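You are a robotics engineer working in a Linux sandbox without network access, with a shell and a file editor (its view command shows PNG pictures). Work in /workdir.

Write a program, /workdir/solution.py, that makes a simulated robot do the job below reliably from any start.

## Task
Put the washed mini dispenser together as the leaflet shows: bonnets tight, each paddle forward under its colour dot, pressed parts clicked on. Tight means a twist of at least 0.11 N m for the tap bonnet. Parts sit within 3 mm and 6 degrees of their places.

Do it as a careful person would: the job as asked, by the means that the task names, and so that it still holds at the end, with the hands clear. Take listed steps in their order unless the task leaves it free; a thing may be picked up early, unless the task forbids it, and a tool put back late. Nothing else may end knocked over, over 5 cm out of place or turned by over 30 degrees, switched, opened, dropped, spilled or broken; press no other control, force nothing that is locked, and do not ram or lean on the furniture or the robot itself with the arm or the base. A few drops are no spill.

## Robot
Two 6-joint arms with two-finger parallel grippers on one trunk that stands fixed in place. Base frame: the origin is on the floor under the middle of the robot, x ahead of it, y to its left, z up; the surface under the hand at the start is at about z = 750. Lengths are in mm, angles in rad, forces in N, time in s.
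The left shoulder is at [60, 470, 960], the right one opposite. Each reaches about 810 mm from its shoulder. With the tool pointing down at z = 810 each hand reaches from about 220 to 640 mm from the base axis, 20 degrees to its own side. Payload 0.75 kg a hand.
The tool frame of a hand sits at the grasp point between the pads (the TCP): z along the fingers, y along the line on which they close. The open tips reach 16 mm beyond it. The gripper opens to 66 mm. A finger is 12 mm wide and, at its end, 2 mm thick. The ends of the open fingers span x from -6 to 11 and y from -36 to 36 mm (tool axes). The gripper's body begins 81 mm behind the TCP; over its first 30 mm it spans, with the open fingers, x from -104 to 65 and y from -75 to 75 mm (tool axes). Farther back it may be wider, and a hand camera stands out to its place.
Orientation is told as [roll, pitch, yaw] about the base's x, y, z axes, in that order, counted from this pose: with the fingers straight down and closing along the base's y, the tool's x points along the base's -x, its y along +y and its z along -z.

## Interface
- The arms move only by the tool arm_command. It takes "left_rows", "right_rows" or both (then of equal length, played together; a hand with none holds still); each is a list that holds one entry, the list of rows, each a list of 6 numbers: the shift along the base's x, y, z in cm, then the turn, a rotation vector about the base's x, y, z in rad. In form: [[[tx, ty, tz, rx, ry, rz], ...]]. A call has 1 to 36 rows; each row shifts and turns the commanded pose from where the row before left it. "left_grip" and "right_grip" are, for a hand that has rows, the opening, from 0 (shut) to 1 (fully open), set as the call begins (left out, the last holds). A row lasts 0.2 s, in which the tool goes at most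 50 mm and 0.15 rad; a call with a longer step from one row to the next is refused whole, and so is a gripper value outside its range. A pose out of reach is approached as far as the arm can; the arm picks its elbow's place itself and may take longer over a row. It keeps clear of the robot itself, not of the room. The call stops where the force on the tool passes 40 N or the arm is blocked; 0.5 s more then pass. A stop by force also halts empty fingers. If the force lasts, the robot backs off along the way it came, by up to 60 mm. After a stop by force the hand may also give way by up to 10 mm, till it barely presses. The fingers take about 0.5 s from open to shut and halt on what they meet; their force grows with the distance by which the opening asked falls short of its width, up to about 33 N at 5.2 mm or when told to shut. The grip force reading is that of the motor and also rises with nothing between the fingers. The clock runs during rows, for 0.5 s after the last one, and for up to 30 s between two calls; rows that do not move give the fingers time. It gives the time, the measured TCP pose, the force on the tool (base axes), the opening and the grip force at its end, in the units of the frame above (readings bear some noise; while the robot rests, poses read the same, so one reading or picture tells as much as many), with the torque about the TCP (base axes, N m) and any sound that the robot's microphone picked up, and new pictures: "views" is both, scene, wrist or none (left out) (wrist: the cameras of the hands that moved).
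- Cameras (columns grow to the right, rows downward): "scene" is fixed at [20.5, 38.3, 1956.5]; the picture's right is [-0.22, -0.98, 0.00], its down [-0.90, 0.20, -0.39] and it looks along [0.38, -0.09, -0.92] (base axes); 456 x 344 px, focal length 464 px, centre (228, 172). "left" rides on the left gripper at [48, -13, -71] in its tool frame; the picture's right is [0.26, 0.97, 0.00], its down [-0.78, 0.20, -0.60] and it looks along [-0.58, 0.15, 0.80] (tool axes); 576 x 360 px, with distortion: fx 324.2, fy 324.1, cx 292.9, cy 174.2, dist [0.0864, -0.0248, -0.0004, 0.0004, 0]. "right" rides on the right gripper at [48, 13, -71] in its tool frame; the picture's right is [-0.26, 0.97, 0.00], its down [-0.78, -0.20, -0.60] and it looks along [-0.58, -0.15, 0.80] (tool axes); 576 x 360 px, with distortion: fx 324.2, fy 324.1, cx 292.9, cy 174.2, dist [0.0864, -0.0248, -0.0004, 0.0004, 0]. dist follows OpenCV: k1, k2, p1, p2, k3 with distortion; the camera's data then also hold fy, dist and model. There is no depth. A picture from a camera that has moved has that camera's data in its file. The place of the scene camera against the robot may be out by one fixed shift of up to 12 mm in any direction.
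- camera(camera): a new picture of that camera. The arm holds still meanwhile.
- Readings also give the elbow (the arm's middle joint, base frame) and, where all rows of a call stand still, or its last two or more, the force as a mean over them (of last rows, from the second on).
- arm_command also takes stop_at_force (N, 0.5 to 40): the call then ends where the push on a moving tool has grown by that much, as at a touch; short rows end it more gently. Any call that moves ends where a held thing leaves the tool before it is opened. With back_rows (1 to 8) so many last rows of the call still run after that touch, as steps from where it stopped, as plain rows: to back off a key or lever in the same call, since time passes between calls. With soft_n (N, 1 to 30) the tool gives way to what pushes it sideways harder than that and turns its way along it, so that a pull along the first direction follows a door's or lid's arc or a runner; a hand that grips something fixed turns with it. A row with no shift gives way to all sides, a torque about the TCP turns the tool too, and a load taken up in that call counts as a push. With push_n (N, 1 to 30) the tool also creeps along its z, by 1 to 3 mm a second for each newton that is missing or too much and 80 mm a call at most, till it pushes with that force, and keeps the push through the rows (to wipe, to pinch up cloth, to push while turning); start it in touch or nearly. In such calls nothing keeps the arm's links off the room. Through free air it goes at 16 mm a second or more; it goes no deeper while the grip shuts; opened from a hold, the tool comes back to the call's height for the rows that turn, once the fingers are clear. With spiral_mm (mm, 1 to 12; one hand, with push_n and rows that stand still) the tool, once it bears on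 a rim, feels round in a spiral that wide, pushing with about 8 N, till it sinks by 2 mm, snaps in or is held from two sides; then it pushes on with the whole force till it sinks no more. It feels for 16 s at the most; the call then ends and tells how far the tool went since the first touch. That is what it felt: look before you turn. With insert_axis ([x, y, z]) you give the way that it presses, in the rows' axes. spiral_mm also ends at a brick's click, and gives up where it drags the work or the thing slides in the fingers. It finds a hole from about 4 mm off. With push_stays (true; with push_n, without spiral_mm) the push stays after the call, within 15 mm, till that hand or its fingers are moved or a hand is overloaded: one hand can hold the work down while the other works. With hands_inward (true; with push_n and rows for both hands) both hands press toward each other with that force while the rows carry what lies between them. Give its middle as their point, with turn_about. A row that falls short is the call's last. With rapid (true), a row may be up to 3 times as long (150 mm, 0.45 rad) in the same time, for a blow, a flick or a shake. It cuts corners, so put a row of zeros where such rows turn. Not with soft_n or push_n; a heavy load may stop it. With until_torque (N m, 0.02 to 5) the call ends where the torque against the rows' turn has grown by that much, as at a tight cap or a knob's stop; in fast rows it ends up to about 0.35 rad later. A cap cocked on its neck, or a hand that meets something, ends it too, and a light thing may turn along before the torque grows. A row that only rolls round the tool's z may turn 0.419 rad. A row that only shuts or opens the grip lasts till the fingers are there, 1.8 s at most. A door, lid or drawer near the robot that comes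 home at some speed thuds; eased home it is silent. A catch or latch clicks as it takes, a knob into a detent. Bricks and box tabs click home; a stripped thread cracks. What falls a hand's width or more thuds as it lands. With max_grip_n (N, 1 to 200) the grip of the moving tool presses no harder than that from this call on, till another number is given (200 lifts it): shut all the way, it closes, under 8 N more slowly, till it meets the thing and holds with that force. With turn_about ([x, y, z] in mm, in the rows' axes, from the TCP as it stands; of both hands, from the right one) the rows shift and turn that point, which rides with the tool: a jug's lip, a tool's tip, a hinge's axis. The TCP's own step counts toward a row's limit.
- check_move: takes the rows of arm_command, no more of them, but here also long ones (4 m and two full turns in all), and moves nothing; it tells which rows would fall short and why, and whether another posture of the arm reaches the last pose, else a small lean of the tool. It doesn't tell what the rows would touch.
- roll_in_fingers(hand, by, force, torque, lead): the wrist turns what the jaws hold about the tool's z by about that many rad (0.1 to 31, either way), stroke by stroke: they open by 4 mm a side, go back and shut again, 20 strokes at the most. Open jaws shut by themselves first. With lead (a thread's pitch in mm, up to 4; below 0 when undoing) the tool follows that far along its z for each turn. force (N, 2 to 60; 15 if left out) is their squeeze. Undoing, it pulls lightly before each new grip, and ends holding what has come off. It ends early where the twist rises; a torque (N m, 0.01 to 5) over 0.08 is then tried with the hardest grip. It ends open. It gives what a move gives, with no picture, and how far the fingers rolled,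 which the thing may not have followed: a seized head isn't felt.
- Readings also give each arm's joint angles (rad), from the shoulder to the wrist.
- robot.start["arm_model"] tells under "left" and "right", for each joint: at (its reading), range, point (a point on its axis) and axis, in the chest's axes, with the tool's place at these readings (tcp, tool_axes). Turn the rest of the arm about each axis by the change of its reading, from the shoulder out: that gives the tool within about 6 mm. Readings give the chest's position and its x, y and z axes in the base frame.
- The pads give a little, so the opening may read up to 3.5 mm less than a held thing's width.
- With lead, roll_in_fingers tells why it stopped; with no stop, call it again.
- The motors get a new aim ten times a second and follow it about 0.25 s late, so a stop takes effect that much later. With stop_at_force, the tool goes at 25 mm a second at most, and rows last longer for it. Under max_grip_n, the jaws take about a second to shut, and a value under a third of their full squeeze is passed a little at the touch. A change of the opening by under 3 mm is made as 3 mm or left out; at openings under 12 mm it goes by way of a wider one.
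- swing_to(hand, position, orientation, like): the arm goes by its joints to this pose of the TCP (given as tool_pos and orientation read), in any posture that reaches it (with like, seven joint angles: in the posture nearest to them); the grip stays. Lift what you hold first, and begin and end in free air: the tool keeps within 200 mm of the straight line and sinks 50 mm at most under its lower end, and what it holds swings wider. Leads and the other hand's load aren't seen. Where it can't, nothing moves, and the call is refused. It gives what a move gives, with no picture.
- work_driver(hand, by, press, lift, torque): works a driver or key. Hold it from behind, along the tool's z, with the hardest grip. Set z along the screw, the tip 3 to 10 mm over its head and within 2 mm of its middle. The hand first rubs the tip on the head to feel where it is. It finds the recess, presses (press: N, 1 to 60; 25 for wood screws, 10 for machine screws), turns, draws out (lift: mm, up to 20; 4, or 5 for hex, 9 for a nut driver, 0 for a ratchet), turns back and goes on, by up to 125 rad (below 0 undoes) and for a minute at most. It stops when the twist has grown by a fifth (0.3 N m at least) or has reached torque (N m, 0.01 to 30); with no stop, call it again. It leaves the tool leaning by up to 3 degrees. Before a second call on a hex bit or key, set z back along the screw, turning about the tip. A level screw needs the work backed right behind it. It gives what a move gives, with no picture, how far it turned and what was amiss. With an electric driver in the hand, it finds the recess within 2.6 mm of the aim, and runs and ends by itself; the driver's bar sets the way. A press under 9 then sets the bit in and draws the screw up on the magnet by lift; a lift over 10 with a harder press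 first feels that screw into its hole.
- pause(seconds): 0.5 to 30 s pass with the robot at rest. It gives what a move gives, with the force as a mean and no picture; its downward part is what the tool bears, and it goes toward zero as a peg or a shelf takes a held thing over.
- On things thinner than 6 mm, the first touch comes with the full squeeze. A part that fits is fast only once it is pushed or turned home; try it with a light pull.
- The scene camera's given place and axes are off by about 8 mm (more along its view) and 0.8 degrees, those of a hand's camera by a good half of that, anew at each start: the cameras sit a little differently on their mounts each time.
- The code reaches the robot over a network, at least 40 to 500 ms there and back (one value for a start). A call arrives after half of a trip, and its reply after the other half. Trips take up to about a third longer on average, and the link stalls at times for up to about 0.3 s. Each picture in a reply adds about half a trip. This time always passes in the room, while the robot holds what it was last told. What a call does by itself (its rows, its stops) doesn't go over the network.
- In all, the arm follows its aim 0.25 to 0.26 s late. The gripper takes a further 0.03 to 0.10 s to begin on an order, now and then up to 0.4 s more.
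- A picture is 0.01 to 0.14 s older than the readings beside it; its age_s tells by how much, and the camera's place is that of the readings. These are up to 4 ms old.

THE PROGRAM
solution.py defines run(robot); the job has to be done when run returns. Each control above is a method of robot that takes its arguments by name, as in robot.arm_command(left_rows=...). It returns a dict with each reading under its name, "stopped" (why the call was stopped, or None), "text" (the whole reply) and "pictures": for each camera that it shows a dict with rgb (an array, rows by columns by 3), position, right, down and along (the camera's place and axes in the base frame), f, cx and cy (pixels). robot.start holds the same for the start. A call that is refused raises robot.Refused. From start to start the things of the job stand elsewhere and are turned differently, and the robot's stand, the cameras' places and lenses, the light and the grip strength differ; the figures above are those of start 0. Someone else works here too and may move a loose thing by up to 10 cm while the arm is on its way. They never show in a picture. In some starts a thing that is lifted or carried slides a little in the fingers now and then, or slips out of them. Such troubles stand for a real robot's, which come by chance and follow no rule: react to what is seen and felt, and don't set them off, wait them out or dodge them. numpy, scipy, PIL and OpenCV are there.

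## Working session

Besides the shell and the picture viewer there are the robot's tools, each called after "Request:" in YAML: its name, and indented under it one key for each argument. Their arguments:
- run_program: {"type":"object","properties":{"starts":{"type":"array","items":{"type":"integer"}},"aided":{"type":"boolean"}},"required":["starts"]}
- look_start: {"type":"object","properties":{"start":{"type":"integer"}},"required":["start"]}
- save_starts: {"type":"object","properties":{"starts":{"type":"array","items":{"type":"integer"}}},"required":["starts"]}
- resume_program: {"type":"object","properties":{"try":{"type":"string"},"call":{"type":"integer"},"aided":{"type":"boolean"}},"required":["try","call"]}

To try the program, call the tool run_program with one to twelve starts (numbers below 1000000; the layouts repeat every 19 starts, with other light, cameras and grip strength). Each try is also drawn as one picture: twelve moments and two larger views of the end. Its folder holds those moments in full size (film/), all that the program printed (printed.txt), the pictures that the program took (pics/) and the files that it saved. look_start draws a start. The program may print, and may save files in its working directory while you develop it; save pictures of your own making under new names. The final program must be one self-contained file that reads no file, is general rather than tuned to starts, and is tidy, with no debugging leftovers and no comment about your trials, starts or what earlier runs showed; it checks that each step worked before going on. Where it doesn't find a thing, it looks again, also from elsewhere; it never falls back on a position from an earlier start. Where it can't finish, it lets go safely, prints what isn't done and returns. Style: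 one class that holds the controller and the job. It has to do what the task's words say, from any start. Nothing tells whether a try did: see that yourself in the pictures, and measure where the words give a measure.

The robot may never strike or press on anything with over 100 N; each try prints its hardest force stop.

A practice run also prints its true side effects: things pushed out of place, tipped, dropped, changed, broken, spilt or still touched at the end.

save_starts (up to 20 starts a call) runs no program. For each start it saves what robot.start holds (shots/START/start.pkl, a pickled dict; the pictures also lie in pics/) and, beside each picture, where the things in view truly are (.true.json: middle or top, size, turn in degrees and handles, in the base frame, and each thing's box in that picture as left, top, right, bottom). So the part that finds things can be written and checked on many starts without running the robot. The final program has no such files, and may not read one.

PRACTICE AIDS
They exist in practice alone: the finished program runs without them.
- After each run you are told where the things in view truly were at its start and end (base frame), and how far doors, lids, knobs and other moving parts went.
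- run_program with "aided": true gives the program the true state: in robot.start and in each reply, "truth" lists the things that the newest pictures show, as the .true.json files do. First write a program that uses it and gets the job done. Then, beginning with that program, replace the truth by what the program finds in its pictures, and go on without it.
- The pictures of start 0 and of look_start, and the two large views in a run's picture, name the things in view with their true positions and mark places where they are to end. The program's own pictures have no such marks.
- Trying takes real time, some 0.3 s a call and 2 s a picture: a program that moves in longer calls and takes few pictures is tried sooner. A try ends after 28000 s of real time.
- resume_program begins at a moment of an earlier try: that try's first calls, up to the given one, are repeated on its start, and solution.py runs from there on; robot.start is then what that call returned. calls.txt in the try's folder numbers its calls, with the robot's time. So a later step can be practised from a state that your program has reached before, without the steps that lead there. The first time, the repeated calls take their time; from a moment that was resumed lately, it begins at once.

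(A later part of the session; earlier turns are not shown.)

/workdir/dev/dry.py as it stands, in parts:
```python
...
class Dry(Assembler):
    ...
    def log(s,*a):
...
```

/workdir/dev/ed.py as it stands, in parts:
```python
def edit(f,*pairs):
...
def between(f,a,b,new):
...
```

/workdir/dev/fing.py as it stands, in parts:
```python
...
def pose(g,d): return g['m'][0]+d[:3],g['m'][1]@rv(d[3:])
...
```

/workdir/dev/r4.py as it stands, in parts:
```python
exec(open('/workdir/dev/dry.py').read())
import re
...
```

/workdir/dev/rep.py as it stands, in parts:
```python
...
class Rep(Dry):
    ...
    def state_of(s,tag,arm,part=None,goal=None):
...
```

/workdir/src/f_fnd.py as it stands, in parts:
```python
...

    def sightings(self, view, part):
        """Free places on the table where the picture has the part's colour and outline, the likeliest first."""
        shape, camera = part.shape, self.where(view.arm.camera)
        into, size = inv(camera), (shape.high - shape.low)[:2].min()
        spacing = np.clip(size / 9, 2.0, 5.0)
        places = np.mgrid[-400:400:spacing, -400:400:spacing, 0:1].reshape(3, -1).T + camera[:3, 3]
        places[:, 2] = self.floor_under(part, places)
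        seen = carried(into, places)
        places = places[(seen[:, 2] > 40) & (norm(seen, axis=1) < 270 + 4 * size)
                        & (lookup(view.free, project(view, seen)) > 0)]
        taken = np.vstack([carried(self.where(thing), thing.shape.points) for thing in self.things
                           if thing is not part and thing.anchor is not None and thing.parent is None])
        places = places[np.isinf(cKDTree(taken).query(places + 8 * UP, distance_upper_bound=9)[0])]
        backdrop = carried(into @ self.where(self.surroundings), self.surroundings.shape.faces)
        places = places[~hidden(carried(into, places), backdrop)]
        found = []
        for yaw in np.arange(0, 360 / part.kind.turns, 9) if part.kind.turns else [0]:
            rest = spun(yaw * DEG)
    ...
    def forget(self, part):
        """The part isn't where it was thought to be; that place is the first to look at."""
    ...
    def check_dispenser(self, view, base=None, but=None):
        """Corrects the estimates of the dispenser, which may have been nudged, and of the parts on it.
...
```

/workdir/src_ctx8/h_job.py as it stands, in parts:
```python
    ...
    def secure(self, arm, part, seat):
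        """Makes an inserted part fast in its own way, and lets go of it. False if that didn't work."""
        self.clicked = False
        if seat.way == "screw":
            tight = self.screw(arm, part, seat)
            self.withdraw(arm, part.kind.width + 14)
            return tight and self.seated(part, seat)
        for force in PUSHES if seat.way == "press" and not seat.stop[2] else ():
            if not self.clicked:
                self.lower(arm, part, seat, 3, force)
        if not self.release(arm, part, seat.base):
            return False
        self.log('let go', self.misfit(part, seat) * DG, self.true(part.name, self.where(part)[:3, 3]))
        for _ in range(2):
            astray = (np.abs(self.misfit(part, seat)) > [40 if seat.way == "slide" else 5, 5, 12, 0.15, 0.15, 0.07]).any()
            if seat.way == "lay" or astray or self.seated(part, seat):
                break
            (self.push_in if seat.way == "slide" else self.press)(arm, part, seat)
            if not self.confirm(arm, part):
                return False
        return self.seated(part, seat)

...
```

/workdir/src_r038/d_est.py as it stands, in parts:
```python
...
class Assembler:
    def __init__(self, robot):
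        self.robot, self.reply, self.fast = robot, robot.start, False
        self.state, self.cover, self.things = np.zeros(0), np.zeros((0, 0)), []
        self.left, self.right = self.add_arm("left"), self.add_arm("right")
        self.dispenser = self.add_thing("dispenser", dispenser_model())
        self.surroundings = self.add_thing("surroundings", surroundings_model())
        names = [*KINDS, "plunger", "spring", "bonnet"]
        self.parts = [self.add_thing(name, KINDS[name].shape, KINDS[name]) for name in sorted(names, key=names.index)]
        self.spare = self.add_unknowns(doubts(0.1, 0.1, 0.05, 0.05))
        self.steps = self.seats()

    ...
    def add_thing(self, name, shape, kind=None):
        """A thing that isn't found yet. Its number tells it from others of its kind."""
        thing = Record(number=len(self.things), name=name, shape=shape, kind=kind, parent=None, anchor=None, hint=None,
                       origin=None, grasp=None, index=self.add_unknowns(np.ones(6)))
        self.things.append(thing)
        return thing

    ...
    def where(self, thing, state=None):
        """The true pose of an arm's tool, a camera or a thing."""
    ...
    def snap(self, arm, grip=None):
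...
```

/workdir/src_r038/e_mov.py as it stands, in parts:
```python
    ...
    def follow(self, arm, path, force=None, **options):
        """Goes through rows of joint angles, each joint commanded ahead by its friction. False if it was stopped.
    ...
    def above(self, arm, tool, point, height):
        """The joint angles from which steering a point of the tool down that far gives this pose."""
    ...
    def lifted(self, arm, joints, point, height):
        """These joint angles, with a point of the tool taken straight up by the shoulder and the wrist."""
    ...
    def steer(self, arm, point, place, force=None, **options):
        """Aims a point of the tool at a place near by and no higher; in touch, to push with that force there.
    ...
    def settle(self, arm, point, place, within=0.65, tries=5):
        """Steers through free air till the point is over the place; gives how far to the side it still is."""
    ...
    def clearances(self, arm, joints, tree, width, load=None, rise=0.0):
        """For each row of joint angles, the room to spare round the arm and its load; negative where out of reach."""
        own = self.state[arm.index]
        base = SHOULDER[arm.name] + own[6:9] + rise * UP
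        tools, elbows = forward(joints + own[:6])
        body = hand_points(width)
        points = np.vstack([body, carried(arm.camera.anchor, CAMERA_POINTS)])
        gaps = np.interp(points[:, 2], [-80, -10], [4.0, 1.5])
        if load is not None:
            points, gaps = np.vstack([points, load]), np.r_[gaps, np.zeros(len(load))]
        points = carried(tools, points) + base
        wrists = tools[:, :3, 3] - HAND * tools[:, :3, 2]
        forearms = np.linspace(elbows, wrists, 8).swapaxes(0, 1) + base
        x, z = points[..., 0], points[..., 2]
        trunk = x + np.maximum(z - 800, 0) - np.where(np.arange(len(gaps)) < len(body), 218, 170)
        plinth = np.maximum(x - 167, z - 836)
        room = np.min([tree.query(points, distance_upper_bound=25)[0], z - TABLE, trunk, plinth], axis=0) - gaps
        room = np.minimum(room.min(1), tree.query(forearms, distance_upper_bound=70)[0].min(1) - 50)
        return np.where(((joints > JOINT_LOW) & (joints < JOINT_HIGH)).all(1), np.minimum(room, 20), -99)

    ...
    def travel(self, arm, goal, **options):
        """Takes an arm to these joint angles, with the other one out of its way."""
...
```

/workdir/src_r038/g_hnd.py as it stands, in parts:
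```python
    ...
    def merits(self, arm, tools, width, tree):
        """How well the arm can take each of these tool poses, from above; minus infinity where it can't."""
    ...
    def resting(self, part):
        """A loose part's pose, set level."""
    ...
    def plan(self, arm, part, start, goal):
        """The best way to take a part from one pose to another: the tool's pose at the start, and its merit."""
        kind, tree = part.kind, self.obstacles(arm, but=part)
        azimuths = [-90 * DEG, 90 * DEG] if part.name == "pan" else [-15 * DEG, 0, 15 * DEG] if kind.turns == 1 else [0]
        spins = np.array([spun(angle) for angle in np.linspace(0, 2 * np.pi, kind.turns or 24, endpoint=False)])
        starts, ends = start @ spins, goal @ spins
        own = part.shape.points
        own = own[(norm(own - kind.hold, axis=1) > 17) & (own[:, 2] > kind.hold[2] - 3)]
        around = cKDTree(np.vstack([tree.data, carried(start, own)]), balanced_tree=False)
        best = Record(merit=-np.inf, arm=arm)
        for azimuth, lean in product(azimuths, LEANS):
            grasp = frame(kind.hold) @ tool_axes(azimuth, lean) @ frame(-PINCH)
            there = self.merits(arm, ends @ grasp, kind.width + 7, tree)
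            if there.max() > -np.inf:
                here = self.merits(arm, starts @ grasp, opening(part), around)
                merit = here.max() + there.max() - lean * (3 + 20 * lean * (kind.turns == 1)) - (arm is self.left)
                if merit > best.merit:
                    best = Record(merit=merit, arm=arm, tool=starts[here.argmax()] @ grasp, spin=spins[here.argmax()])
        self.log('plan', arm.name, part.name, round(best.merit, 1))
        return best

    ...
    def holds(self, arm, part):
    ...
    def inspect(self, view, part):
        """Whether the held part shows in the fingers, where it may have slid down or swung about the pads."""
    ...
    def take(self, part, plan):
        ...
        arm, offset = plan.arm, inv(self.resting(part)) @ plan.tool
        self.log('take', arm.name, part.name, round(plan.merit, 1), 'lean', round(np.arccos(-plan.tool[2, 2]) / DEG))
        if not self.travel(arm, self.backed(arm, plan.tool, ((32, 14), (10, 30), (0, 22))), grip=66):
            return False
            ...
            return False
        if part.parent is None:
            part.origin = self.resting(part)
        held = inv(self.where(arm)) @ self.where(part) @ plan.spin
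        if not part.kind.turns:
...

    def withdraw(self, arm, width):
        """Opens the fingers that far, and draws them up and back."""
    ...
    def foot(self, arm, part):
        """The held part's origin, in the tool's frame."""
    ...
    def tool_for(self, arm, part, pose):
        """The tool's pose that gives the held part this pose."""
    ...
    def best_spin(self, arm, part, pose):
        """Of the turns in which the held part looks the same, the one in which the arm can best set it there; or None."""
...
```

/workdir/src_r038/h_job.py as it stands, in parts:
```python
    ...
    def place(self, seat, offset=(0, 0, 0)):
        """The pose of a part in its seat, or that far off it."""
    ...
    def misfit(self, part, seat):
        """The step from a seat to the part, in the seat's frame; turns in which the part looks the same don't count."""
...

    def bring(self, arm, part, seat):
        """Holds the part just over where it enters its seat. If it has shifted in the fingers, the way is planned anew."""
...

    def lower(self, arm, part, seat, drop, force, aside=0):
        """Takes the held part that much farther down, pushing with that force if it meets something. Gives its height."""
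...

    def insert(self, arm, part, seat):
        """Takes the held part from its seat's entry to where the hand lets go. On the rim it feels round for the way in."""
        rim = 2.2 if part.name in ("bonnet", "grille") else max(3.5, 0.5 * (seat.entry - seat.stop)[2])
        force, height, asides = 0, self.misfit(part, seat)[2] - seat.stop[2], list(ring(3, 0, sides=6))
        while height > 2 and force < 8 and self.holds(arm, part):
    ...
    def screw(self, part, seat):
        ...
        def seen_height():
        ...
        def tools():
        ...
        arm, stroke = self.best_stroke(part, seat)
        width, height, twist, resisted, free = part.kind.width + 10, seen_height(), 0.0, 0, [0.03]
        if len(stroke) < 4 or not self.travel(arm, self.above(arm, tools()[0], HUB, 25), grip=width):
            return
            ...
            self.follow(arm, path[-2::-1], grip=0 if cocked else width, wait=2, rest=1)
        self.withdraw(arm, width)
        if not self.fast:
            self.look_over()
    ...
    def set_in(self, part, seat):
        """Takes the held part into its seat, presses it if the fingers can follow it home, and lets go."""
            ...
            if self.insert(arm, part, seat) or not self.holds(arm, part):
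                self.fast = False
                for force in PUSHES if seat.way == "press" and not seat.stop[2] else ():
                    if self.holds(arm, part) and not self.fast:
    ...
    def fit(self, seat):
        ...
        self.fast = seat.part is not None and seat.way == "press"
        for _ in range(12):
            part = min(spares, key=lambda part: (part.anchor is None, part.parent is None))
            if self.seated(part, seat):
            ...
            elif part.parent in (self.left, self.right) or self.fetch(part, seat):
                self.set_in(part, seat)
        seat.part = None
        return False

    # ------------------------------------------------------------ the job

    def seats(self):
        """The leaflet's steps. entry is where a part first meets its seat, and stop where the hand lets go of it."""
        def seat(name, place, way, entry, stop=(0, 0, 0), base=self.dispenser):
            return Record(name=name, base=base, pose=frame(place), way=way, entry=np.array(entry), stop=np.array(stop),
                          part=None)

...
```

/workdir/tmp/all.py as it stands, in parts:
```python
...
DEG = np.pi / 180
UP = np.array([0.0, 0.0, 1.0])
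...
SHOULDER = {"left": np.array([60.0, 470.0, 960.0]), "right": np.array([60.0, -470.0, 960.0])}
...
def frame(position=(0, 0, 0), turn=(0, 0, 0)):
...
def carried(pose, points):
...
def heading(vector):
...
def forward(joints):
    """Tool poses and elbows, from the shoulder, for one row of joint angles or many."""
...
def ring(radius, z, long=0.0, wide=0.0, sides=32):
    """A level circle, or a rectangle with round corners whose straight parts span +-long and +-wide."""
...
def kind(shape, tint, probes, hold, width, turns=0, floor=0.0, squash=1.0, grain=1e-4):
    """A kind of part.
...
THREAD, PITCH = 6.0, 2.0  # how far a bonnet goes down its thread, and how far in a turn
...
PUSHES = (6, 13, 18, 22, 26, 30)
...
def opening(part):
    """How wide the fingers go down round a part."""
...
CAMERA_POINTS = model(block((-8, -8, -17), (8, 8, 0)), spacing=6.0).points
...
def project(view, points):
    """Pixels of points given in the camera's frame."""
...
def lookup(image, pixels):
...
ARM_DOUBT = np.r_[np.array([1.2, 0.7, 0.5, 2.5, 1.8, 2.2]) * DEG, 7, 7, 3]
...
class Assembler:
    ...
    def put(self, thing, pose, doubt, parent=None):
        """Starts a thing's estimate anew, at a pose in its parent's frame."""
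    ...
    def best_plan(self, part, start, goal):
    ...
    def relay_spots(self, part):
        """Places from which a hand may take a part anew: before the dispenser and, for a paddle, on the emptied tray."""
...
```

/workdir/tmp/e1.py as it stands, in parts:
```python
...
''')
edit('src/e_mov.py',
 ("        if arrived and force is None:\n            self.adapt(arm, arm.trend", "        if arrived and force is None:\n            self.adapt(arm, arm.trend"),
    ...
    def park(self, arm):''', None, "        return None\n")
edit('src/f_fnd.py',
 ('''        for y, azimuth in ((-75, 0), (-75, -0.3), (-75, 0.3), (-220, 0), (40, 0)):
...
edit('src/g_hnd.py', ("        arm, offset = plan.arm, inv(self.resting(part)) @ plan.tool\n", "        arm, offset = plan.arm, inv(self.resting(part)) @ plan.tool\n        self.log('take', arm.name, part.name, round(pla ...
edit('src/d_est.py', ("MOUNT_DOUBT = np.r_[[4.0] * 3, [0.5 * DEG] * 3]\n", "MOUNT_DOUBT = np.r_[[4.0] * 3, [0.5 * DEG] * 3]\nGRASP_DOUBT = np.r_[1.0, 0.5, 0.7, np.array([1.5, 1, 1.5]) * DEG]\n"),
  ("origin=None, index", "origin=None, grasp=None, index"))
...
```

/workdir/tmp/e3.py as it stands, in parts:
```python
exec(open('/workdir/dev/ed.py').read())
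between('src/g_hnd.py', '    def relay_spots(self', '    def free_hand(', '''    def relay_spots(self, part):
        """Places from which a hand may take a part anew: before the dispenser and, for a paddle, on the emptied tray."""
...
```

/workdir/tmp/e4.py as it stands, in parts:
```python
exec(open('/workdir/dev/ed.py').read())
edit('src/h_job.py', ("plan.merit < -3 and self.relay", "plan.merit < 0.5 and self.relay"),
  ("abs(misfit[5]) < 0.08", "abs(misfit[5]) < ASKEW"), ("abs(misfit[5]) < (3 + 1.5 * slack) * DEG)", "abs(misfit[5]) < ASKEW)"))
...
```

```bash
cd /workdir && cat > /tmp/e2.py <<'EOF'
exec(open('/workdir/dev/ed.py').read())
# ---- A: the thread is counted from its start
edit('src/h_job.py',
('''        width, height, twist, resisted, free = part.kind.width + 10, seen_height(), 0.0, 0, [0.03]
''','''        width, height, twist, resisted, free = part.kind.width + 10, max(seat.thread, seen_height()), 0.0, 0, [0.03]
        self.fast = False
'''),
('''        self.withdraw(arm, width)
        if not self.fast:''','''        seat.thread = height
        self.withdraw(arm, width)
        if not self.fast:'''),
('''                self.fast = False
                for force in PUSHES if''','''                self.fast, seat.thread = False, THREAD
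                for force in PUSHES if'''),
('''                          part=None)''','''                          part=None, thread=THREAD)'''),
('''entry is where a part first meets its seat, and stop where the hand lets go of it."""''',
 '''entry is where a part first meets its seat, and stop where the hand lets go of it.

        thread is how far a bonnet has yet to be screwed down.
        """'''),
)
# ---- E: bonnets go on gently
between('src/h_job.py','    def bring(self','    def lower(self','''    def check_held(self, arm, part, seat):
        """Looks at the seat and at the part in the fingers. False if the part isn't there any more."""
        view = self.snap(arm)
        self.check_dispenser(view, seat.base)
        return self.inspect(view, part)

    def bring(self, arm, part, seat):
        """Holds the part just over where it enters its seat. If it has shifted in the fingers, the way is planned anew."""
        def joints(height):
            tool = self.tool_for(arm, part, self.place(seat, seat.entry - 3 * UP) @ spin)
            return self.above(arm, tool, self.foot(arm, part), height)

        clear = 44 if seat.way == "screw" else 28  # a bonnet comes in well over the plunger's stem
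        for _ in range(4):
            spin = self.best_spin(arm, part, self.place(seat, seat.stop))
            if spin is None or not (self.travel(arm, joints(clear)) and self.check_held(arm, part, seat)):
                return False
            self.state_of('seen', arm, part, seat)
            if np.abs(joints(clear) - arm.joints).max() > 0.15:
                continue
            self.follow(arm, [joints(14)], pace=5.0)
            self.steer(arm, self.foot(arm, part), self.place(seat, seat.entry + 5 * UP)[:3, 3])
            if not self.check_held(arm, part, seat):
                return False
            self.state_of('seen', arm, part, seat)
            if norm(self.misfit(part, seat)[3:5]) < 3.5 * DEG:
                break
        if norm(self.misfit(part, seat)[3:5]) > 7 * DEG:
            return False
        twist = self.misfit(part, seat)[5] / self.where(arm)[2, 2]
        if abs(twist) > 0.5 * DEG:
            self.follow(arm, [arm.joints - twist * np.eye(6)[5]], pace=3.0)
        off = self.settle(arm, self.foot(arm, part), self.place(seat, seat.entry + 3 * UP)[:3, 3])
        self.state_of('settled', arm, part, seat)
        return off < 2

''')
edit('src/h_job.py',
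('''        rim = 2.2 if part.name in ("bonnet", "grille") else max(3.5, 0.5 * (seat.entry - seat.stop)[2])
''','''        if seat.way == "screw":
            return all(self.ease_over(arm, part, seat, rim) for rim in (seat.entry[2], THREAD + 4))
        rim = 2.2 if part.name == "grille" else max(3.5, 0.5 * (seat.entry - seat.stop)[2])
'''),
('''    def insert(self, arm''','''    def ease_over(self, arm, part, seat, rim):
        """Takes the held bonnet past a rim at that height. Where it catches, it lifts and aims anew: a push would cock it."""
        for aside in (0, 0, *ring(2, 0, sides=6)):
            self.settle(arm, self.foot(arm, part), self.place(seat, (rim + 3) * UP + aside)[:3, 3])
            self.state_of(f'over rim {rim} {aside}', arm, part, seat)
            for force in (0, 1.2, 2.4):
                if self.lower(arm, part, seat, self.misfit(part, seat)[2] - rim + 4, force, aside) + THREAD < rim - 1.9:
                    return self.holds(arm, part)
            self.follow(arm, [self.lifted(arm, arm.joints, self.foot(arm, part), 8)], pace=3.0)
            if not self.check_held(arm, part, seat) or norm(self.misfit(part, seat)[3:5]) > 6 * DEG:
                break
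        return False

    def insert(self, arm'''),
# ---- B, D: places and grasps that keep failing
('''        for _ in range(12):
            part = min(''','''        self.failures = np.zeros((0, 2))
        for _ in range(16):
            part = min('''),
('''                self.set_in(part, seat)
        seat.part = None''','''                self.set_in(part, seat)
            elif part.anchor is not None and part.parent is None:
                self.failures = np.vstack([self.failures, self.where(part)[:2, 3]])
                if self.hopeless(self.where(part)[None, :3, 3])[0]:
                    self.forget(part)
        seat.part = None'''),
)
edit('src/d_est.py',
('''origin=None, grasp=None, index''','''origin=None, grasp=None, misses=[], index'''),
('''        self.robot, self.reply, self.fast = robot, robot.start, False
''','''        self.robot, self.reply, self.fast, self.failures = robot, robot.start, False, np.zeros((0, 2))
'''))
edit('src/f_fnd.py',
('''    def sightings(self''','''    def hopeless(self, places):
        """At which of these places the part that is due has too often failed to be picked up."""
        return (norm(places[:, None, :2] - self.failures, axis=2) < 12).sum(1) > 3

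    def sightings(self'''),
('''                        & (lookup(view.free, project(view, seen)) > 0)]''','''                        & (lookup(view.free, project(view, seen)) > 0) & ~self.hopeless(places)]'''))
edit('src/g_hnd.py',
('''        """The best way to take a part from one pose to another: the tool's pose at the start, and its merit."""
''','''        """The best way to take a part from one pose to another: the tool's pose at the start, and its merit.

        A grasp counts for less when ones like it have missed more than once.
        """
        def misses(tools):
            return sum((norm(tools[:, :3, 3] - tool[:3, 3], axis=1) < 15) & (norm(tools - tool, axis=2)[:, 3] < 99)
                       for hand, tool in part.misses if hand is arm)

'''),
('''                here = self.merits(arm, starts @ grasp, opening(part), around)
''','''                here = self.merits(arm, starts @ grasp, opening(part), around)
                here -= 3 * np.maximum(misses(starts @ grasp) - 1, 0)
'''),
('''(norm(tools[:, :3, 3] - tool[:3, 3], axis=1) < 15) & (norm(tools - tool, axis=2)[:, 3] < 99)
                       for hand, tool in part.misses if hand is arm)''','''norm((tools - tool) * [30, 30, 30, 1], axis=(1, 2)) < 15 for hand, tool in part.misses if hand is arm)'''),
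('''        self.log('take', arm.name''','''        part.misses.append((arm, plan.tool))
        self.log('take', arm.name'''),
('''        if part.parent is None:
            part.origin = self.resting(part)
''','''        part.misses.clear()
        if part.parent is None:
            part.origin = self.resting(part)
'''))
# ---- C: the robot's own guard for its hand camera
edit('src/e_mov.py',
('''        room = np.minimum(room.min(1), tree''','''        read = carried(forward(joints)[0] @ arm.camera.anchor, CAMERA_POINTS) + SHOULDER[arm.name] + rise * UP
        room = np.c_[room, np.maximum(read[..., 0] - 180, read[..., 2] - 840)]  # the robot guards the camera by its readings
        room = np.minimum(room.min(1), tree'''))
EOF
python3 /tmp/e2.py; python3 dev/r4.py | cut -c1-200
```

```text
right -90 -30 0 last free x 228 rows 10 the arm would meet the robot's b | body -33 [ 185. -129.  800.] cam 12 [179. -50. 844.] wrist [228. -90. 968.] ok
right -90 -30 15 last free x 243 rows 15 the arm would meet the robot's b | body -29 [ 189. -126.  800.] cam 7 [174. -40. 828.] wrist [198. -64. 961.] ok
right -90 -30 28 last free x 258 rows 20 the arm would meet the robot's b | body -27 [ 180. -124.  811.] cam 12 [179. -35. 808.] wrist [177. -43. 945.] ok
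right -90 -30 38 last free x 276 rows 26 the arm would meet the robot's b | body -27 [ 176. -119.  815.] cam 22 [192. -32. 791.] wrist [169. -28. 926.] ok
right -90 -10 0 last free x 213 rows 5 the arm would meet the robot's b | body -32 [ 186. -142.  800.] cam -1 [165. -60. 835.] wrist [213. -90. 968.] ok
right -90 -10 15 last free x 258 rows 20 the arm would meet the robot's b | body 1 [ 219. -142.  800.] cam 9 [176. -67. 828.] wrist [207. -81. 961.] ok
right -90 -10 28 last free x 267 rows 23 the arm would meet the robot's b | body -2 [ 205. -149.  811.] cam 7 [174. -65. 808.] wrist [175. -74. 945.] ok
right -90 -10 38 last free x 273 rows 25 the arm would meet the robot's b | body -14 [ 189. -151.  815.] cam 4 [174. -64. 791.] wrist [152. -69. 926.] ok
right -90 15 0 last free x 219 rows 7 the arm would meet the robot's b | body -31 [187. -41. 800.] cam -1 [163. -83. 835.] wrist [219. -90. 968.] ok
right -90 15 15 last free x 261 rows 21 the arm would meet the robot's b | body 0 [218. -42. 800.] cam 10 [177. -88. 829.] wrist [ 211. -103.  961.] ok
right -90 15 28 last free x 270 rows 24 the arm would meet the robot's b | body -3 [203. -37. 811.] cam 7 [174. -91. 810.] wrist [ 179. -114.  945.] ok
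right -90 15 38 last free x 279 rows 27 the arm would meet the robot's b | body -13 [190. -36. 815.] cam 8 [178. -92. 793.] wrist [ 160. -122.  926.] ok
right -90 50 0 last free x 240 rows 14 the arm would meet the robot's b | body -32 [186. -68. 800.] cam 15 [ 182. -122.  848.] wrist [240. -90. 968.] ok
right -90 50 15 last free x 255 rows 19 the arm would meet the robot's b | body -26 [192. -75. 800.] cam 18 [ 185. -136.  829.] wrist [ 222. -130.  961.] ok
right -90 50 28 last free x 267 rows 23 the arm would meet the robot's b | body -25 [182. -85. 811.] cam 22 [ 189. -145.  810.] wrist [ 207. -162.  945.] LIM
right -90 50 38 last free x 279 rows 27 the arm would meet the robot's b | body -28 [175. -97. 815.] cam 27 [ 197. -150.  793.] wrist [ 200. -184.  926.] LIM
right -90 90 0 last free x 237 rows 13 the arm would meet the robot's b | body -37 [ 181. -108.  800.] cam 46 [ 213. -152.  848.] wrist [237. -90. 968.] ok
right -90 90 15 last free x 249 rows 17 the arm would meet the robot's b | body -27 [ 191. -119.  800.] cam 58 [ 225. -171.  829.] wrist [ 249. -142.  961.] ok
right -90 90 28 last free x 252 rows 18 the arm would meet the robot's b | body -26 [ 189. -130.  803.] cam 61 [ 228. -183.  810.] wrist [ 252. -184.  945.] LIM
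right -90 90 38 last free x 252 rows 18 the arm would meet the robot's b | body -33 [ 184. -147.  802.] cam 58 [ 228. -188.  793.] wrist [ 252. -213.  926.] ok
right 0 -30 0 last free x 228 rows 10 the arm would meet the robot's b | body -33 [185. -39. 800.] cam 12 [179.  40. 844.] wrist [228.   0. 968.] ok
right 0 -30 15 last free x 243 rows 15 the arm would meet the robot's b | body -29 [189. -36. 800.] cam 7 [174.  50. 828.] wrist [198.  26. 961.] ok
right 0 -30 28 last free x 258 rows 20 the arm would meet the robot's b | body -27 [180. -34. 811.] cam 12 [179.  55. 808.] wrist [177.  47. 945.] ok
right 0 -30 38 last free x 276 rows 26 the arm would meet the robot's b | body -27 [176. -29. 815.] cam 22 [192.  58. 791.] wrist [169.  62. 926.] ok
right 0 -10 0 last free x 213 rows 5 the arm would meet the robot's b | body -32 [186. -52. 800.] cam -1 [165.  30. 835.] wrist [213.   0. 968.] ok
right 0 -10 15 last free x 258 rows 20 the arm would meet the robot's b | body 1 [219. -52. 800.] cam 9 [176.  23. 828.] wrist [207.   9. 961.] ok
right 0 -10 28 last free x 267 rows 23 the arm would meet the robot's b | body -2 [205. -59. 811.] cam 7 [174.  25. 808.] wrist [175.  16. 945.] ok
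right 0 -10 38 last free x 273 rows 25 the arm would meet the robot's b | body -14 [189. -61. 815.] cam 4 [174.  26. 791.] wrist [152.  21. 926.] ok
right 0 15 0 last free x 219 rows 7 the arm would meet the robot's b | body -31 [187.  49. 800.] cam -1 [163.   7. 835.] wrist [219.  -0. 968.] ok
right 0 15 15 last free x 261 rows 21 the arm would meet the robot's b | body 0 [218.  48. 800.] cam 10 [177.   2. 829.] wrist [211. -13. 961.] ok
right 0 15 28 last free x 270 rows 24 the arm would meet the robot's b | body -3 [203.  53. 811.] cam 7 [174.  -1. 810.] wrist [179. -24. 945.] ok
right 0 15 38 last free x 279 rows 27 the arm would meet the robot's b | body -13 [190.  54. 815.] cam 8 [178.  -2. 793.] wrist [160. -32. 926.] ok
right 0 50 0 last free x 240 rows 14 the arm would meet the robot's b | body -32 [186.  22. 800.] cam 15 [182. -32. 848.] wrist [240.  -0. 968.] ok
right 0 50 15 last free x 255 rows 19 the arm would meet the robot's b | body -26 [192.  15. 800.] cam 18 [185. -46. 829.] wrist [222. -40. 961.] ok
right 0 50 28 last free x 267 rows 23 the arm would meet the robot's b | body -25 [182.   5. 811.] cam 22 [189. -55. 810.] wrist [207. -72. 945.] ok
right 0 50 38 last free x 279 rows 27 the arm would meet the robot's b | body -28 [175.  -7. 815.] cam 27 [197. -60. 793.] wrist [200. -94. 926.] LIM
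right 0 90 0 last free x 237 rows 13 the arm would meet the robot's b | body -37 [181. -18. 800.] cam 46 [213. -62. 848.] wrist [237.  -0. 968.] ok
right 0 90 15 last free x 249 rows 17 the arm would meet the robot's b | body -27 [191. -29. 800.] cam 58 [225. -81. 829.] wrist [249. -52. 961.] ok
right 0 90 28 last free x 252 rows 18 the arm would meet the robot's b | body -26 [189. -40. 803.] cam 61 [228. -93. 810.] wrist [252. -94. 945.] ok
right 0 90 38 last free x 252 rows 18 the arm would meet the robot's b | body -33 [184. -57. 802.] cam 58 [228. -98. 793.] wrist [ 252. -123.  926.] ok
right 90 -30 0 last free x 228 rows 17 joint 2 at its end (1 is at the  | body -33 [185.  51. 800.] cam 12 [179. 130. 844.] wrist [228.  90. 968.] ok
right 90 -30 15 last free x 303 rows 35 joint 2 at its end (1 is at the  | body 31 [249.  54. 800.] cam 67 [234. 140. 828.] wrist [258. 116. 961.] LIM
right 90 -30 28 last free x 303 rows 35 joint 2 at its end (1 is at the  | body 18 [225.  56. 811.] cam 57 [224. 145. 808.] wrist [222. 137. 945.] LIM
right 90 -30 38 last free x 303 rows 35 joint 2 at its end (1 is at the  | body -0 [203.  61. 815.] cam 49 [219. 148. 791.] wrist [196. 152. 926.] LIM
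right 90 -10 0 last free x 213 rows 12 joint 2 at its end (1 is at the  | body -32 [186.  38. 800.] cam -1 [165. 120. 835.] wrist [213.  90. 968.] ok
right 90 -10 15 last free x 258 rows 21 joint 2 at its end (1 is at the  | body 1 [219.  38. 800.] cam 9 [176. 113. 828.] wrist [207.  99. 961.] ok
right 90 -10 28 last free x 267 rows 23 the arm would meet the robot's b | body -2 [205.  31. 811.] cam 7 [174. 115. 808.] wrist [175. 106. 945.] ok
right 90 -10 38 last free x 273 rows 27 joint 2 at its end (1 is at the  | body -14 [189.  29. 815.] cam 4 [174. 116. 791.] wrist [152. 111. 926.] LIM
right 90 15 0 last free x 219 rows 14 joint 2 at its end (1 is at the  | body -31 [187. 139. 800.] cam -1 [163.  97. 835.] wrist [219.  90. 968.] ok
right 90 15 15 last free x 261 rows 21 the arm would meet the robot's b | body 0 [218. 138. 800.] cam 10 [177.  92. 829.] wrist [211.  77. 961.] ok
right 90 15 28 last free x 270 rows 24 the arm would meet the robot's b | body -3 [203. 143. 811.] cam 7 [174.  89. 810.] wrist [179.  66. 945.] ok
right 90 15 38 last free x 279 rows 27 the arm would meet the robot's b | body -13 [190. 144. 815.] cam 8 [178.  88. 793.] wrist [160.  58. 926.] ok
right 90 50 0 last free x 240 rows 21 joint 2 at its end (1 is at the  | body -32 [186. 112. 800.] cam 15 [182.  58. 848.] wrist [240.  90. 968.] ok
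right 90 50 15 last free x 255 rows 19 the arm would meet the robot's b | body -26 [192. 105. 800.] cam 18 [185.  44. 829.] wrist [222.  50. 961.] ok
right 90 50 28 last free x 267 rows 23 the arm would meet the robot's b | body -25 [182.  95. 811.] cam 22 [189.  35. 810.] wrist [207.  18. 945.] ok
right 90 50 38 last free x 279 rows 27 the arm would meet the robot's b | body -28 [175.  83. 815.] cam 27 [197.  30. 793.] wrist [200.  -4. 926.] ok
right 90 90 0 last free x 237 rows 19 joint 2 at its end (1 is at the  | body -37 [181.  72. 800.] cam 46 [213.  28. 848.] wrist [237.  90. 968.] ok
right 90 90 15 last free x 249 rows 17 the arm would meet the robot's b | body -27 [191.  61. 800.] cam 58 [225.   9. 829.] wrist [249.  38. 961.] ok
right 90 90 28 last free x 252 rows 18 the arm would meet the robot's b | body -26 [189.  50. 803.] cam 61 [228.  -3. 810.] wrist [252.  -4. 945.] ok
right 90 90 38 last free x 252 rows 18 the arm would meet the robot's b | body -33 [184.  33. 802.] cam 58 [228.  -8. 793.] wrist [252. -33. 926.] ok
left 0 30 0 last free x 231 rows 11 the arm would meet the robot's b | body -30 [188.  39. 800.] cam 13 [178. -42. 849.] wrist [231.  -0. 968.] ok
left 0 30 15 last free x 243 rows 15 the arm would meet the robot's b | body -29 [189.  36. 800.] cam 7 [174. -51. 829.] wrist [198. -26. 961.] ok
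left 0 30 28 last free x 261 rows 21 the arm would meet the robot's b | body -24 [183.  34. 811.] cam 15 [182. -57. 808.] wrist [180. -47. 945.] ok
left 0 30 38 last free x 276 rows 26 the arm would meet the robot's b | body -27 [176.  29. 815.] cam 22 [192. -59. 791.] wrist [169. -62. 926.] ok
left 0 10 0 last free x 216 rows 6 the arm would meet the robot's b | body -29 [189.  52. 800.] cam -1 [162. -17. 835.] wrist [216.  -0. 968.] ok
left 0 10 15 last free x 258 rows 20 the arm would meet the robot's b | body 1 [219.  52. 800.] cam 9 [176. -24. 829.] wrist [207.  -9. 961.] ok
left 0 10 28 last free x 270 rows 24 the arm would meet the robot's b | body 1 [208.  59. 811.] cam 10 [177. -26. 808.] wrist [178. -16. 945.] ok
left 0 10 38 last free x 276 rows 26 the arm would meet the robot's b | body -11 [192.  61. 815.] cam 7 [177. -27. 791.] wrist [155. -21. 926.] ok
left 0 -15 0 last free x 219 rows 7 the arm would meet the robot's b | body -31 [187. -49. 800.] cam -1 [163.   8. 835.] wrist [219.   0. 968.] ok
left 0 -15 15 last free x 261 rows 21 the arm would meet the robot's b | body 0 [218. -48. 800.] cam 9 [176.  -3. 830.] wrist [211.  13. 961.] ok
left 0 -15 28 last free x 273 rows 25 the arm would meet the robot's b | body -0 [206. -53. 811.] cam 10 [177.  -0. 810.] wrist [182.  24. 945.] ok
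left 0 -15 38 last free x 279 rows 27 the arm would meet the robot's b | body -13 [190. -54. 815.] cam 7 [177.   1. 793.] wrist [160.  32. 926.] ok
left 0 -50 0 last free x 240 rows 14 the arm would meet the robot's b | body -32 [186. -22. 800.] cam 14 [181.  32. 849.] wrist [240.   0. 968.] ok
left 0 -50 15 last free x 255 rows 19 the arm would meet the robot's b | body -26 [192. -15. 800.] cam 17 [184.  46. 830.] wrist [222.  40. 961.] ok
left 0 -50 28 last free x 267 rows 23 the arm would meet the robot's b | body -25 [182.  -5. 811.] cam 21 [188.  55. 810.] wrist [207.  72. 945.] ok
left 0 -50 38 last free x 282 rows 28 the arm would meet the robot's b | body -25 [178.   7. 815.] cam 29 [199.  60. 793.] wrist [203.  94. 926.] LIM
left 0 -90 0 last free x 237 rows 13 the arm would meet the robot's b | body -37 [181.  18. 800.] cam 45 [212.  62. 849.] wrist [237.   0. 968.] ok
left 0 -90 15 last free x 249 rows 17 the arm would meet the robot's b | body -27 [191.  29. 800.] cam 57 [224.  81. 830.] wrist [249.  52. 961.] ok
left 0 -90 28 last free x 252 rows 18 the arm would meet the robot's b | body -26 [189.  40. 803.] cam 60 [227.  93. 810.] wrist [252.  94. 945.] ok
left 0 -90 38 last free x 252 rows 18 the arm would meet the robot's b | body -33 [184.  57. 802.] cam 57 [227.  99. 793.] wrist [252. 123. 926.] ok
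```

```bash
cd /workdir && cat dev/load.py; cat > dev/r8.py <<'EOF'
# the grille's (or another part's) plans in every layout, with random arm errors
exec(open('/workdir/dev/dry.py').read())
K=int(sys.argv[1])
for n in map(int,sys.argv[2:]):
  out=[]
  for seed in range(3):
    j=Dry(n); rnd=np.random.default_rng(seed+n*10)
    for arm in (j.left,j.right): j.state[arm.index[:9]]+=rnd.normal(size=9)*ARM_DOUBT*[1,1,1,1,1,1,.5,.5,.5]
    j.put(j.dispenser,j.D,np.ones(6)); j.put(j.surroundings,frame(j.D[:3,3]),np.ones(6))
    for p in j.parts: j.put(p,j.seen[p.number],np.ones(6))
    for seat in j.steps[:K]:
        p=[p for p in j.parts if p.name==seat.name and p.parent is None][0]; p.origin=j.where(p); j.put(p,seat.pose.copy(),np.ones(6),seat.base); seat.part=p
    seat=j.steps[K]; part=[p for p in j.parts if p.name==seat.name and p.parent is None][0]; goal=j.place(seat,seat.stop)
    plan=j.best_plan(part,j.resting(part),goal); s='%s%.1f'%(plan.arm.name[0],plan.merit)
    if plan.merit<.5:
        spots=[q for q in j.relay_spots(part) if q is not None]
        on=[j.best_plan(part,q,goal) for q in spots]; k=np.argsort([-o.merit for o in on])[:3]
        s+=' ['+' '.join('%s%.1f/%.1f@%d,%d,%d'%(on[i].arm.name[0],on[i].merit,j.best_plan(part,j.resting(part),spots[i]).merit,*(spots[i][:2,3]-j.D[:2,3]),round(heading(spots[i][:2,0])/DEG)) for i in k if on[i].merit>-99)+']'
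    out.append(s)
  print(n,'D',j.D[:2,3].round(),round(heading(j.D[:2,0])/DEG),'part yaw',round(heading(j.where(part)[:2,0])/DEG),' | '.join(out),flush=True)
EOF
(python3 dev/r8.py 5 0 1 2 3 4 5 6 7 8 9 > tmp/g1.txt &  python3 dev/r8.py 5 320 10 11 12 13 14 15 16 17 18 > tmp/g2.txt; wait); cat tmp/g1.txt tmp/g2.txt
```

```text
import sys,glob,pickle,time,os
os.environ.setdefault('OMP_NUM_THREADS','1')
sys.path.insert(0,'/workdir/dev')
SRC=''.join(open(f).read() for f in sorted(glob.glob('/workdir/src/[a-y]_*.py')))
open('/workdir/tmp/all.py','w').write(SRC)
exec(compile(SRC,'/workdir/tmp/all.py','exec'))
np.set_printoptions(linewidth=200,suppress=True,precision=2)
DG=np.array([1,1,1,57.3,57.3,57.3])
def overlay(view,items,box=None,scale=2,rot=True,gain=True,dots=True):
    """items: (shape, pose in camera, blockers)"""
    im=view.rgb.copy()
    if box is None: box=(0,0,576,360)
    x0,y0,x1,y1=[int(v) for v in box]; x0=max(x0,0);y0=max(y0,0)
    im=im[y0:y1,x0:x1]
    if gain: im=255*np.clip(im/np.percentile(im,99.7),0,1)**0.85
    fr=view.free[y0:y1,x0:x1]; im[(fr==0)&(cv2.dilate(fr,np.ones((3,3)))>0)]=(255,160,0)
    im=cv2.resize(im.astype(np.uint8),None,fx=scale,fy=scale,interpolation=cv2.INTER_CUBIC)
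    for sh,T,bl in items:
        P,_=outline(view,sh,T,bl,count=900,spacing=max(7/scale,1.2))
        for u in project(view,P): cv2.circle(im,np.int32(((u-[x0,y0]+.5)*scale-.5)*16),13,(255,0,255),-1,cv2.LINE_AA,4)
    return np.ascontiguousarray(im[::-1,::-1]) if rot else im
def zoom(view,sh,T,bl=(),size=380,pad=1.25,show=True):
    u=project(view,carried(T,sh.points)); c=(u.min(0)+u.max(0))/2; h=max((u.max(0)-u.min(0)).max()/2*pad,14)
    return overlay(view,[(sh,T,bl)] if show else [],(*(c-h),*(c+h)),size/(2*h))
def tile(L,cols,out='/workdir/tmp/a.png',labels=None):
    h=max(i.shape[0] for i in L); w=max(i.shape[1] for i in L)
    S=np.zeros(((len(L)+cols-1)//cols*h,cols*w,3),np.uint8)
    for i,im in enumerate(L):
        S[i//cols*h:i//cols*h+im.shape[0],i%cols*w:i%cols*w+im.shape[1]]=im
        if labels: cv2.putText(S,str(labels[i]),(i%cols*w+4,i//cols*h+16),0,0.5,(255,255,0),1)
    cv2.imwrite(out,S[...,::-1])
0 D [501. -90.] 0 part yaw 0 r-inf [r2.3/6.5@-195,50,-25 r2.2/6.6@-195,10,-25 r2.1/6.8@-205,10,-55] | r-inf [r2.1/6.6@-195,50,-25 r2.1/6.4@-195,40,-10 r2.0/6.7@-195,10,-25] | r-inf [r2.3/6.7@-195,50,-25 r2.3/6.5@-195,40,-10 r2.3/6.8@-195,10,-25]
1 D [ 564. -151.] 4 part yaw -4 r-inf [r0.3/7.0@-220,70,-10 r0.3/6.6@-195,50,-25 r0.3/6.9@-220,70,-25] | r-inf [r0.1/7.0@-220,70,-10 r0.0/6.6@-195,50,-25 r0.0/6.9@-220,70,-25] | r-inf [r0.0/6.9@-220,70,-10 r0.0/6.5@-195,50,-25 r0.0/6.7@-220,70,-25]
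2 D [471.   5.] -2 part yaw -4 r-inf [r2.9/5.3@-175,20,15 r2.8/6.3@-175,20,-10 r2.7/2.4@-175,-20,-10] | r-inf [r3.1/5.7@-175,20,15 r2.8/2.5@-175,-20,-10 r2.3/6.4@-175,20,-10] | r-inf [r2.7/6.0@-175,20,-10 r2.6/4.9@-175,20,15 r2.6/1.7@-175,-20,-10]
3 D [466.  -3.] -4 part yaw 0 r-inf [r2.7/6.7@-170,20,-10 r2.6/-inf@-165,-10,-10 r2.3/6.0@-175,20,15] | r-inf [r2.7/-inf@-165,-10,-10 l1.6/5.8@-175,20,15 l0.9/6.7@-170,20,-10] | r-inf [r2.5/-inf@-165,-10,-10 r-1.1/6.8@-200,20,-55 r-1.7/6.6@-170,20,-10]
4 D [ 554. -144.] 1 part yaw 2 r-inf [r0.9/7.1@-220,70,-10 r0.9/6.6@-195,50,-25 r0.9/6.9@-220,70,-25] | r-inf [r0.7/6.9@-205,10,-55 r0.7/7.0@-220,70,-10 r0.7/6.8@-220,70,-25] | r-inf [r0.4/7.2@-220,70,-10 r0.4/6.7@-195,50,-25 r0.4/7.0@-220,70,-25]
5 D [ 468. -156.] 6 part yaw 0 r-inf [r-1.1/-inf@-170,60,-10 r-1.6/5.9@-205,0,-55 r-1.9/6.0@-175,10,-10] | r-inf [] | r-inf [r-0.3/-inf@-170,60,-10 r-0.5/6.4@-175,10,-10 r-0.5/7.0@-205,0,-55]
6 D [600. -40.] 0 part yaw 3 r-inf [r3.3/5.0@-210,70,15 r3.0/6.1@-195,20,-10 r3.0/6.5@-195,10,-10] | r-inf [r3.2/5.1@-210,70,15 r3.0/6.1@-195,20,-10 r3.0/6.6@-195,10,-10] | r-inf [r3.2/5.2@-210,70,15 r2.9/6.6@-205,10,-55 r2.9/6.0@-195,20,-10]
7 D [459. -53.] 3 part yaw -3 r-inf [r2.3/6.9@-205,10,-55 r0.0/6.9@-205,40,-55 l-3.1/6.0@-170,10,15] | r-inf [r1.9/6.9@-205,10,-55 r-0.2/7.0@-205,40,-55 l-3.3/6.0@-170,10,15] | r-inf [r2.1/6.3@-170,40,-10 r1.7/6.9@-205,10,-55 r0.3/6.7@-175,10,-10]
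8 D [551.  10.] 0 part yaw 0 r-inf [r2.1/5.8@-195,20,15 l1.9/6.1@-195,-20,-10 r1.9/2.2@-210,70,15] | r-inf [r2.2/6.0@-195,20,15 r2.1/2.7@-210,70,15 l2.0/6.1@-195,-20,-10] | r-inf [r2.2/5.9@-195,20,15 r2.1/2.7@-210,70,15 l2.0/6.0@-195,-20,-10]
9 D [464. -97.] -1 part yaw 2 r-inf [r1.6/-0.6@-165,60,-10 r1.5/6.2@-170,10,-10 r0.8/6.8@-205,10,-55] | r-inf [r-0.1/6.3@-205,10,-55 r-0.2/-1.1@-165,60,-10 r-3.0/6.0@-170,60,-25] | r-inf [r1.9/-0.2@-165,60,-10 r1.8/6.4@-170,10,-10 r1.6/7.0@-205,10,-55]
320 D [450. -40.] 0 part yaw -1 r-inf [r1.5/3.4@-205,10,-55 r1.0/3.4@-205,20,-55 l-2.0/2.0@-210,70,15] | r-inf [r2.5/4.4@-205,10,-55 r1.8/4.4@-205,20,-55 l-1.8/2.9@-210,70,15] | r-inf [r2.3/4.2@-205,10,-55 r1.8/4.2@-205,20,-55 l-1.8/3.1@-210,70,15]
10 D [459.   1.] 4 part yaw 1 r-inf [r2.7/6.8@-205,20,-55 r2.7/5.6@-170,30,-10 r2.6/2.0@-170,-20,-10] | r-inf [r2.9/5.4@-170,30,-10 r2.8/2.1@-170,-20,-10 r2.8/6.8@-205,20,-55] | r-inf [r2.8/6.9@-205,20,-55 r2.8/5.9@-170,30,-10 r2.7/2.2@-170,-20,-10]
11 D [451. -90.] 0 part yaw -2 r-inf [r1.4/4.8@-205,10,-55 r-2.5/3.2@-210,70,15] | r-inf [r0.7/4.5@-205,10,-55 r-2.6/2.9@-210,70,15] | r-inf [r2.3/-1.1@-165,60,-10 r1.8/4.8@-205,10,-55 r-2.3/3.4@-210,70,15]
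12 D [557.  -5.] 3 part yaw 0 r-inf [r3.3/3.8@-210,70,15 r3.0/6.4@-195,20,15 r3.0/5.3@-195,20,-10] | r-inf [r3.1/3.0@-210,70,15 r3.1/6.2@-195,20,15 r2.8/6.3@-195,-10,-10] | r-inf [r3.2/4.1@-210,70,15 r3.0/6.0@-205,20,-55 r3.0/5.4@-195,20,-10]
13 D [ 510. -156.] -3 part yaw 0 r-inf [r0.9/6.9@-195,70,-55 r0.9/6.9@-200,60,-55 r0.9/6.7@-195,50,-25] | r-inf [r1.1/7.0@-195,70,-55 r1.1/6.9@-195,50,-25 r1.1/7.0@-200,60,-55] | r-inf [r0.7/7.0@-195,70,-55 r0.7/7.0@-200,60,-55 r0.7/6.7@-195,50,-25]
14 D [550. -90.] 0 part yaw -3 r-inf [r2.8/7.0@-220,70,-10 r2.8/6.4@-195,40,-10 r2.7/6.6@-195,50,-25] | r-inf [r2.8/6.9@-220,70,-10 r2.7/6.3@-195,40,-10 r2.7/6.5@-195,50,-25] | r-inf [r2.5/7.0@-220,70,-10 r2.5/6.3@-195,40,-10 r2.5/6.5@-195,50,-25]
15 D [ 463. -161.] 5 part yaw -3 r-inf [r-1.2/-inf@-170,60,-10 r-2.3/5.4@-205,10,-55 r-6.0/5.5@-175,10,-10] | r-inf [r-1.5/6.2@-205,10,-55] | r-inf [r-1.4/-inf@-170,60,-10 r-2.5/5.3@-205,10,-55 r-2.7/5.3@-175,10,-10]
16 D [451. -40.] 0 part yaw -1 r-inf [r1.9/4.8@-205,10,-55 r1.4/4.8@-205,20,-55 l-1.8/2.9@-210,70,15] | r-inf [r1.9/4.7@-205,10,-55 r1.4/4.8@-205,20,-55 l-2.2/2.6@-210,70,15] | r-inf [r2.5/4.8@-205,10,-55 r1.9/4.8@-205,20,-55 l-2.1/2.5@-210,70,15]
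17 D [466.   1.] 1 part yaw -2 r-inf [r2.3/6.8@-205,20,-55 l-0.8/4.2@-210,70,15] | r-inf [r2.3/6.8@-205,20,-55 l-0.7/5.9@-170,-20,15 l-0.8/2.2@-210,70,15] | r-inf [r2.7/5.6@-170,20,-10 r2.6/1.6@-170,-20,-10 r2.5/2.6@-175,20,15]
18 D [500. -40.] 0 part yaw 5 r-inf [r2.7/7.0@-195,20,-10 r2.7/7.0@-205,10,-55 r2.7/7.0@-195,10,-10] | r-inf [r2.7/7.0@-195,20,-10 r2.7/7.0@-195,10,-10 r2.7/7.0@-205,10,-55] | r-inf [r2.6/7.0@-205,10,-55 r2.6/6.9@-195,20,-10 r2.6/6.9@-195,10,-10]
```

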